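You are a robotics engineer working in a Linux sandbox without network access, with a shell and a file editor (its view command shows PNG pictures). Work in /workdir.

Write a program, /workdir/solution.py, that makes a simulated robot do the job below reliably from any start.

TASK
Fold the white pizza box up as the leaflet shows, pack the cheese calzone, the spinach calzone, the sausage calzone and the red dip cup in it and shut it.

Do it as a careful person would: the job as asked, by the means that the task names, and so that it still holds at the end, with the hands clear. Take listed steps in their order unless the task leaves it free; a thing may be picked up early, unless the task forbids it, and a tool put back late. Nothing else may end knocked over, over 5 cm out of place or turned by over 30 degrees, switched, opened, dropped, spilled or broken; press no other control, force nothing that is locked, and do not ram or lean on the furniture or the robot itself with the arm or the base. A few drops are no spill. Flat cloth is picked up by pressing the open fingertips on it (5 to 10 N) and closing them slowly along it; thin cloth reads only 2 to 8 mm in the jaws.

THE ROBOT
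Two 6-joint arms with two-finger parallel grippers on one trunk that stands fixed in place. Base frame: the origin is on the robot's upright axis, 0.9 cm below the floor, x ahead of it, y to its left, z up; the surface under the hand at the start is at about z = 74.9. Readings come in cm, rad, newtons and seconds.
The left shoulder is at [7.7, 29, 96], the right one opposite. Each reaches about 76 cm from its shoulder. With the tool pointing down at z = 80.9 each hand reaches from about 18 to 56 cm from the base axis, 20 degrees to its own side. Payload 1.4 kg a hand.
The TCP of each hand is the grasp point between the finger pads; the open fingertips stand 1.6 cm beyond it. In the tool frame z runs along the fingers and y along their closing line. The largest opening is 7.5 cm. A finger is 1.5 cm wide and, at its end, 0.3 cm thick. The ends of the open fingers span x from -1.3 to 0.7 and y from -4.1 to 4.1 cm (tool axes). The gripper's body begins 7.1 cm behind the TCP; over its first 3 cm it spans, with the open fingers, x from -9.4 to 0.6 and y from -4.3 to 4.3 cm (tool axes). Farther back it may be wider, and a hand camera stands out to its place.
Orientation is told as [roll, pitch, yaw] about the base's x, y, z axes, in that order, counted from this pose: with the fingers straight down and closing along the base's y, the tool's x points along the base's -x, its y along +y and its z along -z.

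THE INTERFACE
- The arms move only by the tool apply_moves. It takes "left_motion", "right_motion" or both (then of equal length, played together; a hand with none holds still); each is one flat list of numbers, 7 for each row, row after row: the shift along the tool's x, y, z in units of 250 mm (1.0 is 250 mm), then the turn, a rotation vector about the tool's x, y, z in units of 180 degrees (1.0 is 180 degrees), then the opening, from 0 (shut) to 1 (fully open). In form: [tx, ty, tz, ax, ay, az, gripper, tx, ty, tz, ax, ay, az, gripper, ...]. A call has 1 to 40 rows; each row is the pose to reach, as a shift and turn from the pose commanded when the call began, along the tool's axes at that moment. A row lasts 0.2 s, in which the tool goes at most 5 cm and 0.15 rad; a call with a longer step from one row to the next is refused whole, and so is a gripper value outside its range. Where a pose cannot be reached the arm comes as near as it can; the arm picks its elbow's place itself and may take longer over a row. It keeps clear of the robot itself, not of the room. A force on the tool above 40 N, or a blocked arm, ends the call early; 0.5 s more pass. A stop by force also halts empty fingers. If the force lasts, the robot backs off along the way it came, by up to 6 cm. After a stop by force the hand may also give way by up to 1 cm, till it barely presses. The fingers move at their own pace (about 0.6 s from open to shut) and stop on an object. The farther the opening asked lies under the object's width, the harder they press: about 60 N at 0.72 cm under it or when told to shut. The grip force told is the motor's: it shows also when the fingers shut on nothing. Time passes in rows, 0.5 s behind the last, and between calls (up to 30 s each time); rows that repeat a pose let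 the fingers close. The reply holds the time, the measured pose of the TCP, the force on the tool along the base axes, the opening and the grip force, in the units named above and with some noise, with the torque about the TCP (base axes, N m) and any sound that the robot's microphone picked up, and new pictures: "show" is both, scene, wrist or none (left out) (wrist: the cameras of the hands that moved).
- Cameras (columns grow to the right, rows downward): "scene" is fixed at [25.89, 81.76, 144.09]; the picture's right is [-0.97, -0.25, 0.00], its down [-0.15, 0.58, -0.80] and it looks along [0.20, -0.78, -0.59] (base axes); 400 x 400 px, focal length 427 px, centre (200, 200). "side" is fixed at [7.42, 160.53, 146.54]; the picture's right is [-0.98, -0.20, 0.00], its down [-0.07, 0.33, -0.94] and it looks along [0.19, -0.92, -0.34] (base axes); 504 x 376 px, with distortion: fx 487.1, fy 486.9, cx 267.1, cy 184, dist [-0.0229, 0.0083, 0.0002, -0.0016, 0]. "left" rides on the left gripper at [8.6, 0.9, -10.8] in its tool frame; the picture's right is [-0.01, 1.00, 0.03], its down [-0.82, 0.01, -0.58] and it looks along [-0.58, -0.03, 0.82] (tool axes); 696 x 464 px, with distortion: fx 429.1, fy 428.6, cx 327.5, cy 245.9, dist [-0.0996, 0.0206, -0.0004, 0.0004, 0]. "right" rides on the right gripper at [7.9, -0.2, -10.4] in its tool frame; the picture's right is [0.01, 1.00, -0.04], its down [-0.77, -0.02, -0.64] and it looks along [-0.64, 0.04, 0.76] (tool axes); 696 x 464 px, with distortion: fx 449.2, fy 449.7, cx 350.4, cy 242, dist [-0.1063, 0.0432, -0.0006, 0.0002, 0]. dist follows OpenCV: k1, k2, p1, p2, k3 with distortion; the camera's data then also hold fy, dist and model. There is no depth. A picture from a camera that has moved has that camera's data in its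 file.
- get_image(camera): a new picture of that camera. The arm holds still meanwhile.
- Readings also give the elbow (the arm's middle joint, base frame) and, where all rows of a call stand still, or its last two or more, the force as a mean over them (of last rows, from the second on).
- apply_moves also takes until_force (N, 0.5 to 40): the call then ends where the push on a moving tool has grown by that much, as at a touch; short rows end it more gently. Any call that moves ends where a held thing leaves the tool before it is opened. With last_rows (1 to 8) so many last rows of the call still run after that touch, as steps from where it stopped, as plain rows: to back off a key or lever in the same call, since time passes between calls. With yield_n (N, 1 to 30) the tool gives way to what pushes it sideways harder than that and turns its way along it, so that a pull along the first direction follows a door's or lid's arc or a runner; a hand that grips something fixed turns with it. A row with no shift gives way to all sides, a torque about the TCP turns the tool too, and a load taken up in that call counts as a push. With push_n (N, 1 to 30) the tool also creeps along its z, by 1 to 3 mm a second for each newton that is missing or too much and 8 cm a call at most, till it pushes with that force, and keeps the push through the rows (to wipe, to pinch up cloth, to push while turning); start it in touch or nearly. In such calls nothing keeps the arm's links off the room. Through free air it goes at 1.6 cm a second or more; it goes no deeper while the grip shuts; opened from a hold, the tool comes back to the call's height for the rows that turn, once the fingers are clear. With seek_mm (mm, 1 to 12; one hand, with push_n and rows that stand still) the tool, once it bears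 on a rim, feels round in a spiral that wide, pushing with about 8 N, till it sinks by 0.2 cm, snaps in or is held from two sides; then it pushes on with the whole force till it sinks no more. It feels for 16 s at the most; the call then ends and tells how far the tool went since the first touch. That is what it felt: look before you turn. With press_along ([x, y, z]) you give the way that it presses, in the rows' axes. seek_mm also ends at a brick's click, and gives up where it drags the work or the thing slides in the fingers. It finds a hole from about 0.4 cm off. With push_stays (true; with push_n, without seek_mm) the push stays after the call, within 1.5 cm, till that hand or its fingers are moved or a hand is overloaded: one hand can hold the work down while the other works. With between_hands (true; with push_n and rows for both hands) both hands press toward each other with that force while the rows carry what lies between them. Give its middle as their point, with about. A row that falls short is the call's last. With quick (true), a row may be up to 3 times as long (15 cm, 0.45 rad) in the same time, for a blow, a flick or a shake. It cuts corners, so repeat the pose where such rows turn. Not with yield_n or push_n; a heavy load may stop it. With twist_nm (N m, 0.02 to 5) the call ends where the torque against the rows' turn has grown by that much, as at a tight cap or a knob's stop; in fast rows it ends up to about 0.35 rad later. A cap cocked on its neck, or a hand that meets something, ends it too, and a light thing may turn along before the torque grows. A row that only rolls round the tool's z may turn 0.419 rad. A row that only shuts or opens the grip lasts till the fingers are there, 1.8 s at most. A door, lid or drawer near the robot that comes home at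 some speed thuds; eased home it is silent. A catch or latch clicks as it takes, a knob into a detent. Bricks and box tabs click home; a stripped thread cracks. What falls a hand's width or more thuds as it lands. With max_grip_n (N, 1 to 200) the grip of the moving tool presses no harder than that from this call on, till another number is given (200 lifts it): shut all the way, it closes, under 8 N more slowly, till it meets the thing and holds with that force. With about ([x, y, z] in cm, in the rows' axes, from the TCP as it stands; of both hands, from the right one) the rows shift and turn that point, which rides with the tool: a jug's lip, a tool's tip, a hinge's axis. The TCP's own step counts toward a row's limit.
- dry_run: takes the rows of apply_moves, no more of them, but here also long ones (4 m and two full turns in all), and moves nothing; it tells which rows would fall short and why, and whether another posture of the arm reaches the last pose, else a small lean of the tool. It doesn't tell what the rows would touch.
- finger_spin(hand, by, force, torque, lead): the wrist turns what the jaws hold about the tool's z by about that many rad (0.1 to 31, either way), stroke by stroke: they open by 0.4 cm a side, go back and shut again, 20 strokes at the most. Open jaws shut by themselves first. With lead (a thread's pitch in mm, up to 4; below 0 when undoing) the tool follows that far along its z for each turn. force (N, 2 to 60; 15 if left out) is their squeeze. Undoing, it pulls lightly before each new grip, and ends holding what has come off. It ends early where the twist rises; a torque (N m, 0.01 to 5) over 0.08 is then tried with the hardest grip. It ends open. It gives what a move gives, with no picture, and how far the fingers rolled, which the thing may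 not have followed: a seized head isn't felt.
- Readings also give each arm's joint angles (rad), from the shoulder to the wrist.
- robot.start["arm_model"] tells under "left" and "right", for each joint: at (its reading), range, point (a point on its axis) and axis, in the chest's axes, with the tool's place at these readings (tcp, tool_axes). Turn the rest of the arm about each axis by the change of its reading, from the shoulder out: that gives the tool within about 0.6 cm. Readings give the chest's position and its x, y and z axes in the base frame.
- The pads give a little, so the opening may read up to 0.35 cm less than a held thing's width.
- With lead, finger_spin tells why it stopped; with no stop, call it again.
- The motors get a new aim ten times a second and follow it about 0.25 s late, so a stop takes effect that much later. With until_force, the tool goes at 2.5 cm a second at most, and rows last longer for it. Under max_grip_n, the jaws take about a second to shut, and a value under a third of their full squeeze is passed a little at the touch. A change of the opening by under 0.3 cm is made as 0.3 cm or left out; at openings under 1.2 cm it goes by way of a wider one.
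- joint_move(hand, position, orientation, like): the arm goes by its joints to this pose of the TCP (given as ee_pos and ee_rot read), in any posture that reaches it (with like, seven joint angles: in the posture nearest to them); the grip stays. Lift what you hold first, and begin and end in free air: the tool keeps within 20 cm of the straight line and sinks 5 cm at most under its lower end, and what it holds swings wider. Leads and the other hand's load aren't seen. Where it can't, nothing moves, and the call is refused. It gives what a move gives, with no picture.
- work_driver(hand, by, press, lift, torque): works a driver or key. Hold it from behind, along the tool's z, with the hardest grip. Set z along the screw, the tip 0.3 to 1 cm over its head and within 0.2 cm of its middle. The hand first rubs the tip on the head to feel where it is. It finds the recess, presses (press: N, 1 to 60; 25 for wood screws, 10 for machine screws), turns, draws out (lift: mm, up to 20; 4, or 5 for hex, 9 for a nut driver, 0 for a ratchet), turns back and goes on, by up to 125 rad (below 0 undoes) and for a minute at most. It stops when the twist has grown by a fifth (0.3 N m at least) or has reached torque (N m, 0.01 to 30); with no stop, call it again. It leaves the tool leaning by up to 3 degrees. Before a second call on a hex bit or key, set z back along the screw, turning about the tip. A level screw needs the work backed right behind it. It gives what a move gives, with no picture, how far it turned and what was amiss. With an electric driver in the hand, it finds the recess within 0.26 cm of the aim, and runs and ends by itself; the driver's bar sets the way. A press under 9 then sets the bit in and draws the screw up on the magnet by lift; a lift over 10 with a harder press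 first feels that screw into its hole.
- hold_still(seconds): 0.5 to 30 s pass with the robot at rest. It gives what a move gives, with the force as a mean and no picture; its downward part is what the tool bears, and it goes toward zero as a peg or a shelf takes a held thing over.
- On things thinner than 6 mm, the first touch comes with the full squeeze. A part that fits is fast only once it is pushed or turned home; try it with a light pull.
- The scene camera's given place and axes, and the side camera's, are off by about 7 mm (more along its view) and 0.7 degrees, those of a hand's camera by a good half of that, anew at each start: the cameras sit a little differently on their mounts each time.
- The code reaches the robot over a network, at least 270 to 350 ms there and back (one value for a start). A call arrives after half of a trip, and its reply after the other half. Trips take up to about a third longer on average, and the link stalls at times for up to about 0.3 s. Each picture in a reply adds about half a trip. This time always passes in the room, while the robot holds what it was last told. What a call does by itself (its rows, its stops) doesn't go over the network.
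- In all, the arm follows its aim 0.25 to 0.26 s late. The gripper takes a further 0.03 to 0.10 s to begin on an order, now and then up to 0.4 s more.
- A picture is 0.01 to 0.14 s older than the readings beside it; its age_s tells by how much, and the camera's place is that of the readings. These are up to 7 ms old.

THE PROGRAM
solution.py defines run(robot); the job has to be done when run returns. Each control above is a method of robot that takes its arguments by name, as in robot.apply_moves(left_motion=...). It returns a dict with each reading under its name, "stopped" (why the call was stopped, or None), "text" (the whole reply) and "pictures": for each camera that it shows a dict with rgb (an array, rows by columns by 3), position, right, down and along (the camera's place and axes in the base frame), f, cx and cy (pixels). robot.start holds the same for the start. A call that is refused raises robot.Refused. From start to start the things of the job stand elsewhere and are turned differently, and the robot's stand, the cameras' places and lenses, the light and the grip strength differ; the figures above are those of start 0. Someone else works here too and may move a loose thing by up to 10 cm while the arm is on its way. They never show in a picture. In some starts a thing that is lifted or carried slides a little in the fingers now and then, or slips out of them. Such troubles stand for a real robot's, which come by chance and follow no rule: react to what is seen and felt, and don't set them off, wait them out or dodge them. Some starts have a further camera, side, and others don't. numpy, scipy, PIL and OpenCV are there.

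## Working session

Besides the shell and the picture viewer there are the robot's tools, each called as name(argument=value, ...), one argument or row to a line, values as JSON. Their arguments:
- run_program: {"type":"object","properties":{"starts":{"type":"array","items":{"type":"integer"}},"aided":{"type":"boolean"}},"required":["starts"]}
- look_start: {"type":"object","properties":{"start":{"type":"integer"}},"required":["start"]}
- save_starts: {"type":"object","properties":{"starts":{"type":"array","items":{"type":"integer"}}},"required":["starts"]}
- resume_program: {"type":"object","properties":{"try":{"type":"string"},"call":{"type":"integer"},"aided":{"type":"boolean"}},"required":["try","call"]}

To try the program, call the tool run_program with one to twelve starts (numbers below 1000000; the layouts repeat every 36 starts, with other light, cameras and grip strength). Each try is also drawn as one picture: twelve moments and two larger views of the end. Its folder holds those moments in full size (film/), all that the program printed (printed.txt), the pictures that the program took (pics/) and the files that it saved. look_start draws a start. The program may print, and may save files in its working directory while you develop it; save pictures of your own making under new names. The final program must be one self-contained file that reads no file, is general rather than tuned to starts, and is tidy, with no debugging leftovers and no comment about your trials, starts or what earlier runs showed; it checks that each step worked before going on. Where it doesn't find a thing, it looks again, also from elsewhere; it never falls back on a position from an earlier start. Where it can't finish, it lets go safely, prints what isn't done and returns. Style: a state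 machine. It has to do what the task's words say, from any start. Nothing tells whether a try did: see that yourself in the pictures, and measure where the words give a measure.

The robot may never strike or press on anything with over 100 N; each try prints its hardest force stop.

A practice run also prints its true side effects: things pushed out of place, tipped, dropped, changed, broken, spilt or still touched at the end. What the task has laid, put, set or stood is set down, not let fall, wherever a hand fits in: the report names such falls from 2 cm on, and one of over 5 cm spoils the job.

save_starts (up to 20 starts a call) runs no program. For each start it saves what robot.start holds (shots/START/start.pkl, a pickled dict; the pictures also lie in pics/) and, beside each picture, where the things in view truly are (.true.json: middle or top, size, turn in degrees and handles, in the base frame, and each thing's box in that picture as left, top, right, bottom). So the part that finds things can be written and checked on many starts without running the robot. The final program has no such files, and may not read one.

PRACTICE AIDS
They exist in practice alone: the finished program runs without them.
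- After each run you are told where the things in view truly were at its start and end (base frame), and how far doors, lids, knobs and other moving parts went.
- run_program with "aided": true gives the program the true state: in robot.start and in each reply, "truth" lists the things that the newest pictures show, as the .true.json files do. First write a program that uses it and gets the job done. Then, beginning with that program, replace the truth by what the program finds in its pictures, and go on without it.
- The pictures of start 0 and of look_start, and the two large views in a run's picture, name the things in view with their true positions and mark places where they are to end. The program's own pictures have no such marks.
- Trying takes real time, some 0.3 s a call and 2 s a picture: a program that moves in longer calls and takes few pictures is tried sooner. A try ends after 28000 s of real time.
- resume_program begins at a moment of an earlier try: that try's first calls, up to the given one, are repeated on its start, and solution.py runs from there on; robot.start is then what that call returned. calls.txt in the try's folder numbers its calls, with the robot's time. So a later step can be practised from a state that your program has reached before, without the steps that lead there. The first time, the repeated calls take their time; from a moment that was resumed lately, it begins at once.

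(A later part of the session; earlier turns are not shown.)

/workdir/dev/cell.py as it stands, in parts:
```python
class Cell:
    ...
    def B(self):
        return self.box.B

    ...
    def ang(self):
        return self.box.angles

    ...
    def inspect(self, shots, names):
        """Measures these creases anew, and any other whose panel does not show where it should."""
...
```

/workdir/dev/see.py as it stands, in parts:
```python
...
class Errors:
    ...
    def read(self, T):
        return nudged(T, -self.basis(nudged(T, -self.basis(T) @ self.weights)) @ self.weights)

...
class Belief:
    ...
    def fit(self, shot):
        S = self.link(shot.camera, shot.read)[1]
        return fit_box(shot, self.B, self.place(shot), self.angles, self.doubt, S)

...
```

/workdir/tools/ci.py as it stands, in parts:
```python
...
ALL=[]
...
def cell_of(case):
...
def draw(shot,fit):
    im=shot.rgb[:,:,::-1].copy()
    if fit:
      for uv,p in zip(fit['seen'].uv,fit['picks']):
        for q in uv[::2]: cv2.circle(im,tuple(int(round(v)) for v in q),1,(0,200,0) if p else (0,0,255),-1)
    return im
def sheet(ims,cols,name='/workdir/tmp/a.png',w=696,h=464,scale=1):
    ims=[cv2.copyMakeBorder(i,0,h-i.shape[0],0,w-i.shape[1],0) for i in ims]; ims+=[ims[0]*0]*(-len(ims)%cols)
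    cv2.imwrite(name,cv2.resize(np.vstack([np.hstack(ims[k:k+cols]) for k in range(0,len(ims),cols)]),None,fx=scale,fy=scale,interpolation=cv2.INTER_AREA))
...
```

```bash
cd /workdir && export OMP_NUM_THREADS=1; python3 tools/lg.py 089_start379 620 650 back lid flap wing+ wing- | cut -c1-150; echo; python3 tools/lg.py 089_start372 592 618 back lid flap wing+ wing- | cut -c1-150; echo;  python3 tools/lg.py 089_start388 645 668 back lid flap wing+ wing- | cut -c1-150
```

```text
620 r settle<get_under -0.7,38.6,2.1 F 0,1,2 w0.0 g39 box 0.0,0.0 -0  6 -4 75 90 99 
621 r line<touch_down -0.7,38.6,-0.0 F 2,3,6 w0.0 g39 box 0.0,0.0 -0  6 -4 75 90 99 
622 r bear<touch_down -0.7,38.7,-0.0 F 1,2,7 w0.0 g39 box 0.0,0.0 -0  6 -4 75 90 99 
623 r line<nudge -0.6,38.6,0.1 F -3,1,-1 w0.0 g40 box 0.0,0.0 -0  6 -4 75 90 99 
624 r line<get_under -0.6,35.8,0.1 F -3,4,-1 w0.0 g39 box 0.0,0.0 -0  6 -4 75 90 99 
625 r line<follow -0.3,8.3,18.8 F 5,3,-2 w0.0 g39 box -0.1,-0.2 1  90 10 75 90 99 
626 l line<rise 0.8,-2.1,8.6 F -2,1,-2 w0.0 g36 box -0.1,-0.2 1  90 10 75 90 99 
627 l go<work -0.6,-14.8,7.7 F -0,-0,2 w0.0 g35 box -0.1,-0.2 1  90 10 75 90 99 
628 l line<work -0.7,-11.3,4.2 F -4,-2,-2 w0.0 g36 box -0.1,-0.2 1  90 10 75 90 99 
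630 r line<follow -0.6,0.7,11.8 F 5,5,0 w0.0 g40 box -0.1,-0.4 1  90 56 75 90 98 
631 l line<work -0.5,-14.6,6.9 F 1,1,-3 w0.0 g35 box -0.1,-0.4 1  90 56 75 90 98 
633 r line<follow -0.6,-0.5,9.5 F 5,5,-0 w0.0 g40 box -0.1,-0.4 1  90 69 75 90 98 
634 r settle<work -0.6,-0.4,9.3 F 5,4,1 w0.0 g39 box -0.1,-0.4 1  90 70 75 90 98 
635 r settle<work -0.6,-0.3,9.2 F 4,4,1 w0.0 g39 box -0.1,-0.4 1  90 70 75 90 98 
636 l line<tuck -0.2,-8.9,6.5 F -6,-3,-4 w0.0 g35 box -0.1,-0.4 1  90 70 101 90 98 
637 r line<follow -0.6,-0.2,9.3 F 5,6,5 w0.0 g39 box -0.1,-0.4 1  90 70 101 90 98 
638 l line<tuck -0.2,-8.8,6.3 F -1,-2,0 w0.0 g36 box -0.1,-0.4 1  89 72 101 90 98 
639 r line<follow -0.5,-0.5,8.5 F 7,8,11 w0.0 g39 box -0.1,-0.4 1  89 73 98 90 98 
640 l line<tuck -0.2,-9.3,5.1 F -1,-3,-2 w0.0 g36 box -0.1,-0.4 1  89 74 98 90 98 
641 r line<follow -0.6,-0.6,8.3 F 6,8,11 w0.0 g40 box -0.1,-0.4 1  89 74 98 90 98 
642 l line<tuck -0.4,-14.8,6.5 F 5,2,0 w0.0 g35 box -0.5,-1.8 3  87 88 52 90 98 
643 r line<follow -1.0,-1.4,6.5 F -5,-4,3 w0.0 g39 box -0.5,-1.8 3  87 88 51 90 98 
644 r line<follow -1.0,-1.4,6.2 F 5,5,6 w0.0 g39 box -0.5,-1.8 3  88 88 44 90 98 
645 r line<follow -1.0,-1.4,5.9 F -3,-2,12 w0.0 g39 box -0.5,-1.8 3  88 89 33 90 98 
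646 r bear<work -0.9,-1.3,5.4 F 0,-0,20 w0.0 g39 box -0.5,-1.8 3  88 91 2 90 98 
647 r line<follow -0.4,2.2,14.3 F -5,-5,-0 w0.0 g40 box -0.1,-1.4 1  87 85 30 90 98 
648 l line<rise -0.2,-14.7,13.7 F 1,0,-3 w0.0 g35 box -0.1,-1.4 1  84 64 31 90 98 
649 l go<park 15.6,-36.4,20.7 F -3,-2,1 w7.52 g0 box -0.1,-1.4 1  84 64 31 90 98 
650 r go<view 5.7,7.1,25.0 F -3,-5,1 w0.0 g40 box -0.1,-1.4 1  84 64 31 90 98 

592 r line<nudge -0.1,38.4,0.2 F -0,0,-3 w0.0 g40 box 0.0,0.0 -0  6 -4 76 89 96 
593 r line<get_under -0.1,36.0,0.1 F -2,3,0 w0.0 g40 box 0.0,0.0 -0  6 -4 76 89 96 
594 r line<follow -0.6,8.3,19.2 F 4,6,-1 w0.0 g40 box -0.3,-0.6 2  89 10 76 89 96 
595 l line<rise 1.0,-2.7,8.4 F -0,1,-3 w0.0 g41 box -0.3,-0.6 2  89 10 76 89 96 
596 l go<work -0.5,-14.8,7.7 F -0,0,2 w0.0 g41 box -0.3,-0.6 2  90 9 76 89 96 
597 l line<work -0.5,-11.5,4.1 F -5,-3,-2 w0.0 g41 box -0.3,-0.4 2  90 9 76 89 96 
599 r line<follow -0.7,0.6,12.4 F 4,6,1 w0.0 g40 box -0.3,-0.4 2  90 55 76 89 96 
600 l line<work -0.2,-14.5,6.5 F 0,1,-3 w0.0 g41 box -0.3,-0.4 2  90 55 76 89 96 
601 l settle<work -0.3,-14.7,6.6 F -0,0,-3 w0.0 g41 box -0.3,-0.4 2  90 55 76 89 96 
603 r line<follow -0.7,-0.5,10.0 F 4,6,1 w0.0 g40 box -0.3,-0.4 2  90 68 76 89 96 
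604 r settle<work -0.6,-0.4,9.8 F 4,6,0 w0.0 g41 box -0.3,-0.4 2  90 69 76 89 96 
605 r settle<work -0.3,-0.1,9.1 F -1,0,3 w0.0 g40 box -0.3,-0.4 2  90 71 76 89 96 
606 l line<tuck -0.1,-8.7,6.5 F -6,-5,-4 w0.0 g40 box -0.3,-0.4 2  90 72 114 89 96 
607 r line<follow -0.3,0.1,9.0 F 5,9,4 w0.0 g41 box -0.3,-0.4 2  90 72 114 89 96 
608 l line<tuck -0.1,-8.6,6.2 F -2,-3,-1 w0.0 g41 box -0.3,-0.4 2  90 73 115 89 96 
609 r line<follow -0.4,-0.2,7.3 F 4,6,6 w0.0 g41 box -0.4,-0.5 2  89 82 126 89 96 
610 l line<tuck -0.1,-8.9,5.8 F 0,-3,-1 w0.0 g40 box -0.4,-0.5 2  89 83 126 89 96 
611 r line<follow -0.4,-0.1,7.0 F 4,7,7 w0.0 g40 box -0.4,-0.5 2  87 86 126 89 95 
612 l line<tuck -0.4,-14.9,6.6 F 5,3,0 w0.0 g42 box -0.3,-0.4 2  88 94 86 89 95 
613 r line<follow -0.1,0.2,5.4 F 5,8,4 w0.0 g41 box -0.3,-0.4 2  88 94 86 89 95 
614 r line<follow -0.1,-0.1,5.4 F 5,8,6 w0.0 g41 box -0.3,-0.4 2  90 91 89 89 95 
615 r line<follow -0.1,-0.2,5.4 F 4,7,8 w0.0 g40 box -0.3,-0.4 2  90 91 89 89 95 
616 r bear<work 0.0,-0.0,5.1 F 4,7,18 w0.0 g41 box -0.3,-0.4 2  90 91 89 89 95 
617 r line<follow -0.3,2.4,14.6 F -4,-5,-0 w0.0 g40 box -0.3,-0.4 2  88 94 86 89 95 
618 l line<rise -0.5,-14.9,13.5 F 0,0,-2 w0.0 g41 box -0.3,-0.4 2  88 94 86 89 95 

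645 r line<get_under -0.5,36.8,0.3 F 0,3,0 w0.0 g44 box 0.0,0.0 -0  5 -4 74 90 99 
646 r line<follow -0.4,8.5,17.6 F 5,5,-1 w0.0 g44 box -0.4,-0.8 2  90 10 74 90 99 
647 l line<rise 2.2,-1.7,7.9 F -5,1,-0 w0.0 g44 box -0.4,-0.8 2  90 10 74 90 99 
648 l go<work -0.1,-14.7,7.7 F 1,0,1 w0.0 g44 box -0.4,-0.8 2  90 10 74 90 99 
649 l line<work -0.6,-11.6,4.0 F -4,-4,-2 w0.0 g45 box -0.4,-0.7 2  90 10 74 90 99 
651 r line<follow -0.6,0.9,10.6 F 4,6,0 w0.0 g45 box -0.4,-0.7 2  90 62 74 90 99 
652 l line<work -0.4,-14.4,6.8 F 0,1,-3 w0.0 g45 box -0.4,-0.7 2  90 62 74 90 99 
654 r line<follow -0.5,0.0,8.0 F 4,7,1 w0.0 g45 box -0.4,-0.7 2  90 78 74 90 99 
655 r settle<work -0.5,0.2,8.5 F -5,-6,-1 w0.0 g45 box -0.4,-0.7 2  90 75 74 90 99 
656 r settle<work -0.2,0.3,8.6 F -5,-5,-1 w0.0 g45 box -0.4,-0.7 2  90 74 74 90 99 
657 l line<tuck -0.0,-8.7,6.9 F -5,-5,-2 w0.0 g44 box -0.4,-0.5 2  86 79 113 90 99 
658 r line<follow -0.0,0.4,7.9 F 5,8,3 w0.0 g44 box -0.4,-0.5 2  87 81 113 90 99 
659 l line<tuck -0.0,-8.8,6.3 F 1,-2,1 w0.0 g45 box -0.4,-0.4 2  87 82 113 90 99 
660 r line<follow -0.2,0.1,6.7 F 5,9,6 w0.0 g44 box -0.5,-0.3 2  87 88 111 90 99 
661 l line<tuck -0.1,-9.4,5.3 F -0,-4,-0 w0.0 g44 box -0.5,-0.3 1  87 88 108 90 99 
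662 r line<follow -0.3,0.2,6.0 F 5,9,5 w0.0 g44 box -0.6,-0.1 1  88 91 91 90 99 
663 l line<tuck -0.3,-14.5,7.0 F 4,3,0 w0.0 g44 box -0.6,-0.0 1  88 94 86 90 99 
664 r line<follow -0.3,-0.2,6.0 F 2,4,-1 w0.0 g44 box -0.6,-0.0 1  88 94 86 90 99 
665 r line<follow -0.2,-0.1,5.3 F 4,8,6 w0.0 g44 box -0.6,-0.0 1  88 94 86 90 99 
666 r line<follow -0.5,-0.9,5.2 F 1,2,10 w0.0 g45 box -1.1,-0.7 1  90 91 89 90 99 
667 r bear<work -0.3,-0.7,4.8 F 3,3,25 w0.0 g45 box -1.1,-0.7 1  90 91 89 90 99 
668 r line<follow -0.5,1.5,14.6 F -5,-6,0 w0.0 g45 box -1.0,-0.6 1  88 94 86 90 99 
```

```bash
cd /workdir && cat dev/box.py; cat tools/rp.py; cat tools/ci.py
```

```text
CARD = 0.28


def both(half):
    """An outline that is symmetric in x, from its half at x > 0 (listed by rising y)."""
    return half + [(-x, y) for x, y in half[::-1]]


def _panels():
    """name: (parent, point on the crease, crease axis, outline), all on the flat blank."""
    P = {
        "base": (None, (0, 0), (1, 0), both([(10.16, -10.66), (10.16, 10.66)])),
        "front": ("base", (0, -10.66), (-1, 0), both([(10.3, -15.97), (10.3, -10.66)])),
        "rim": ("front", (0, -15.97), (-1, 0), both([(10.0, -16.65), (10.0, -15.97)])),
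        "inner": ("rim", (0, -16.65), (-1, 0), both([(4.0, -21.92), (4.15, -22.2), (7.25, -22.2),
                                                     (7.4, -21.92), (9.7, -21.92), (9.95, -16.65)])),
        "back": ("base", (0, 10.66), (1, 0), both([(10.16, 10.66), (10.16, 15.96)])),
        "lid": ("back", (0, 15.96), (1, 0), both([(9.7, 15.96), (9.7, 36.26)])),
        "flap": ("lid", (0, 36.26), (1, 0), both([(9.15, 36.26), (7.95, 40.72)])),
    }
    side = [(10.16, -10.32), (15.48, -10.32), (15.48, 10.32), (10.16, 10.32)]
    ear = [(10.45, 10.32), (15.28, 10.32), (15.28, 14.35), (14.25, 16.3), (10.45, 16.3)]
    wing = [(9.7, 16.7), (10.6, 16.85), (11.5, 17.35), (12.4, 18.3), (13.25, 19.6), (14.12, 21.45),
            (14.12, 33.9), (9.7, 35.45)]
    for s, tag in ((1, "+"), (-1, "-")):
        P["side" + tag] = ("base", (10.16 * s, 0), (0, -s), [(x * s, y) for x, y in side][::s])
        P["wing" + tag] = ("lid", (9.7 * s, 0), (0, -s), [(x * s, y) for x, y in wing][::s])
        for e, end in ((1, "back ear"), (-1, "front ear")):
            P[end + tag] = ("side" + tag, (0, 10.32 * e), (e, 0), [(x * s, y * e) for x, y in ear][::s * e])
    return {n: (a, np.r_[p, 0.0], np.r_[d, 0.0], np.array(o)) for n, (a, p, d, o) in P.items()}


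PANELS = _panels()
SLOTS = [np.array([(3.8, -10.25), (7.4, -10.25), (7.4, -9.8), (3.8, -9.8)]) - (dx, 0) for dx in (0, 11.2)]


LATCHED = {"front": 89.5, "rim": 86, "inner": 94, "side+": 89, "side-": 89, "front ear+": 90, "front ear-": 90}
SHUT = {"back": 87, "lid": 91}


def unfold(angles):
    """Pose of each panel (flat blank -> box frame) for these crease angles, in degrees."""
    T = {}
    for name, (parent, point, axis, _) in PANELS.items():
        T[name] = T[parent] @ hinge(point, axis, np.radians(angles.get(name, 0.0))) if parent else np.eye(4)
    return T


def within(outline, P):
    """Which of the points P (.., 2) lie inside the outline."""
    x, y = P[..., 0], P[..., 1]
    hit = np.zeros(x.shape, bool)
    for (ax, ay), (bx, by) in zip(outline, np.roll(outline, -1, 0)):
        if ay != by:
            hit ^= ((ay > y) != (by > y)) & (x < ax + (y - ay) * (bx - ax) / (by - ay))
    return hit


def rim_points(outline, step, inset=0.35):
    """Points along an anticlockwise outline, with their outward normals."""
    P, N = [], []
    for a, b in zip(outline, np.roll(outline, -1, 0)):
        length = np.linalg.norm(b - a)
        if length > 2 * inset:
            t = (b - a) / length
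            for s in np.linspace(inset, length - inset, max(1, int(length / step))):
                P.append(a + t * s)
                N.append((t[1], -t[0]))
    return np.array(P), np.array(N)


def crease(name, angles={}):
    """Frame on a panel's crease, in the box frame: x runs on from the parent panel, y along the crease."""
    parent, point, axis, _ = PANELS[name]
    return unfold(angles)[parent] @ frame(np.array([cross(Z, axis), -axis, Z]).T, point)


def family(name):
    """The panel and all that hang on it."""
    out = [name]
    for n, (parent, *_) in PANELS.items():
        if parent in out:
            out.append(n)
    return out


def guesses(name):
    """The angles at which a crease may be found, with those of the creases that move along with it."""
    if name in family("front"):
        return [LATCHED] + [{"front": front, "rim": 0.25 * bend, "inner": 0.75 * bend}
                            for front in range(0, 60, 14) for bend in (0, 12, 30, 50, 70, 90, 110)]
    if name in SHUT:
        return [SHUT] + [{"back": back, "lid": lid} for back in (0, 6, *range(16, 90, 12))
                         for lid in range(0, back + 1, 11)]
    return [{name: angle} for angle in range(-63 * ("ear" in name), 116, 7)]


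def bent(degrees):
    """The turn of a panel about its crease, in the crease's frame."""
    return frame(rot((0, -degrees * DEG, 0)))


def depth_of(name):
    """How far a panel reaches from its crease."""
    _, point, axis, outline = PANELS[name]
    return ((outline - point[:2]) @ cross(Z, axis)[:2]).max()


def box_blocks(B, angles):
    return {n: (B @ T, np.r_[PANELS[n][3].min(0), -CARD / 2], np.r_[PANELS[n][3].max(0), CARD / 2])
            for n, T in unfold(angles).items()}
"""replay helpers: J=at(RUN,n) gives the job with the state saved at or before n; shots(n) pictures of call n"""
import pickle,glob,sys,types
for m in 'head kin cam box solid see things arm cell plan folds lid pack job dev'.split(): exec(open(f'/workdir/dev/{m}.py').read())
def out(n):
    o=dict(L[n-L[0]['n']]['out']) if L[1]['n']==L[0]['n']+1 else dict(next(e for e in L if e['n']==n)['out'])
    o['pictures']={c:{**p,'rgb':cv2.imdecode(p['png'],1)[:,:,::-1].copy()} for c,p in o['pictures'].items()}; return o
def at(run,n):
    global L,R,J
    L=pickle.load(open(sorted(glob.glob(f'/workdir/runs/{run}*'))[0]+'/log.pkl','rb'))
    R=Logged(types.SimpleNamespace(start=out(L[0]['n']),Refused=KeyError)); J=Job(R)
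    loads(J,[e for e in L if 'state' in e and e['n']<=n][-1]['state'])
    for e in L:
        if e['n']<=n: R._add('x',{}, {**e['out'],'pictures':{}})
    return J
def shots(n): J.cell.take(out(n)); return J.cell.fresh
def draw(shot,fit):
    im=shot.rgb[:,:,::-1].copy()
    for uv,p in zip(fit['seen'].uv,fit['picks']):
        for q in uv[::2]: cv2.circle(im,tuple(int(round(v)) for v in q),1,(0,200,0) if p else (0,0,255),-1)
    return im
"""test cases for the measuring: ALL, cell_of(case) -> (cell, shots)"""
import pickle,glob,sys,types,time
for m in 'head kin cam box solid see things arm cell'.split(): exec(open(f'/workdir/dev/{m}.py').read())
def short(n): return n.replace('front ear','fe').replace('back ear','be').replace('side','s').replace('wing','w')
ALL=[]
for f in sorted(glob.glob('/workdir/runs/'+GLOB+'*/cases.pkl')):
    am,C=pickle.load(open(f,'rb'))
    for c in C: c['am']=am; c['id']=f.split('/')[-2].replace('_start','.')[1:]+':'+str(c['n'])
    ALL+=C
def cell_of(case):
    c=Cell.__new__(Cell); E={'scene':Errors(),**{h:Errors(Chain(h,case['am'][h])) for h in SIDE}}
    for n in E: E[n].weights=case['weights'][n].copy()
    c.box=Belief(E); c.box.__dict__.update(copy.deepcopy(case['box'])); S=[]; c.edges=case['edges']; c.leaflet=case['leaflet']
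    c.food=[Food.__new__(Food) for _ in case['food']]
    for f,v in zip(c.food,case['food']): f.__dict__.update(v)
    for d in case['shots']:
        s=Shot.__new__(Shot); s.__dict__.update(copy.deepcopy(d)); s.rgb=cv2.imdecode(d['png'],1)[:,:,::-1].copy(); s.hidden=cv2.imdecode(d['hidden'],0).astype(np.float32)
        s.grey=cv2.cvtColor(s.rgb,cv2.COLOR_RGB2GRAY).astype(np.float32); s.light=np.log(cv2.GaussianBlur(s.grey,(0,0),0.7)+40); s.warmth=np.log(cv2.GaussianBlur(s.rgb+np.float32(30),(0,0),0.7))@np.float32([1,0,-1]); S.append(s)
    c.fresh=S; return c,S
def find(i,k=0): return [c for c in ALL if c['id']==i][k]
def draw(shot,fit):
    im=shot.rgb[:,:,::-1].copy()
    if fit:
      for uv,p in zip(fit['seen'].uv,fit['picks']):
        for q in uv[::2]: cv2.circle(im,tuple(int(round(v)) for v in q),1,(0,200,0) if p else (0,0,255),-1)
    return im
def sheet(ims,cols,name='/workdir/tmp/a.png',w=696,h=464,scale=1):
    ims=[cv2.copyMakeBorder(i,0,h-i.shape[0],0,w-i.shape[1],0) for i in ims]; ims+=[ims[0]*0]*(-len(ims)%cols)
    cv2.imwrite(name,cv2.resize(np.vstack([np.hstack(ims[k:k+cols]) for k in range(0,len(ims),cols)]),None,fx=scale,fy=scale,interpolation=cv2.INTER_AREA))
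def zoom(im,shot,B):
    if shot.camera!='scene': return im
    u,v=shot.project(apply(B,(0,3,0))); M=np.array([[2.6,0,348-2.6*u],[0,2.6,232-2.6*v]]); return cv2.warpAffine(im,M,(696,464),flags=cv2.INTER_CUBIC)
```

```bash
cd /workdir && export OMP_NUM_THREADS=1; cat > tmp/c1.py <<'E'
GLOB='089_start393'
exec(open('/workdir/tools/ci.py').read())
print([c['id'] for c in ALL][-6:])
ims=[]
for case in ALL[-5:-2]:
    c,S=cell_of(case); c.inspect(S,case['names'])
    print(case['id'],case['step'],{n:round(c.ang[n]) for n in ('back','lid')},c.B[:3,3].round(1),case['b']['centre'])
    ims+=[draw(s,c.box.fit(s)) for s in S[:2]]
sheet(ims,2,scale=0.9)
E
python3 tmp/c1.py
```

```text
['89.393:683', '89.393:725', '89.393:729', '89.393:744', '89.393:747', '89.393:777']
89.393:725 ShutLid {'back': 85, 'lid': 96} [42.6 16.  73.8] [42.8, 15.4, 73.7]
89.393:729 NoneType {'back': 82, 'lid': 95} [42.6 14.5 73.8] [42.8, 15.4, 73.7]
89.393:744 ShutLid {'back': 87, 'lid': 94} [42.6 15.7 73.9] [42.8, 15.4, 73.7]
```

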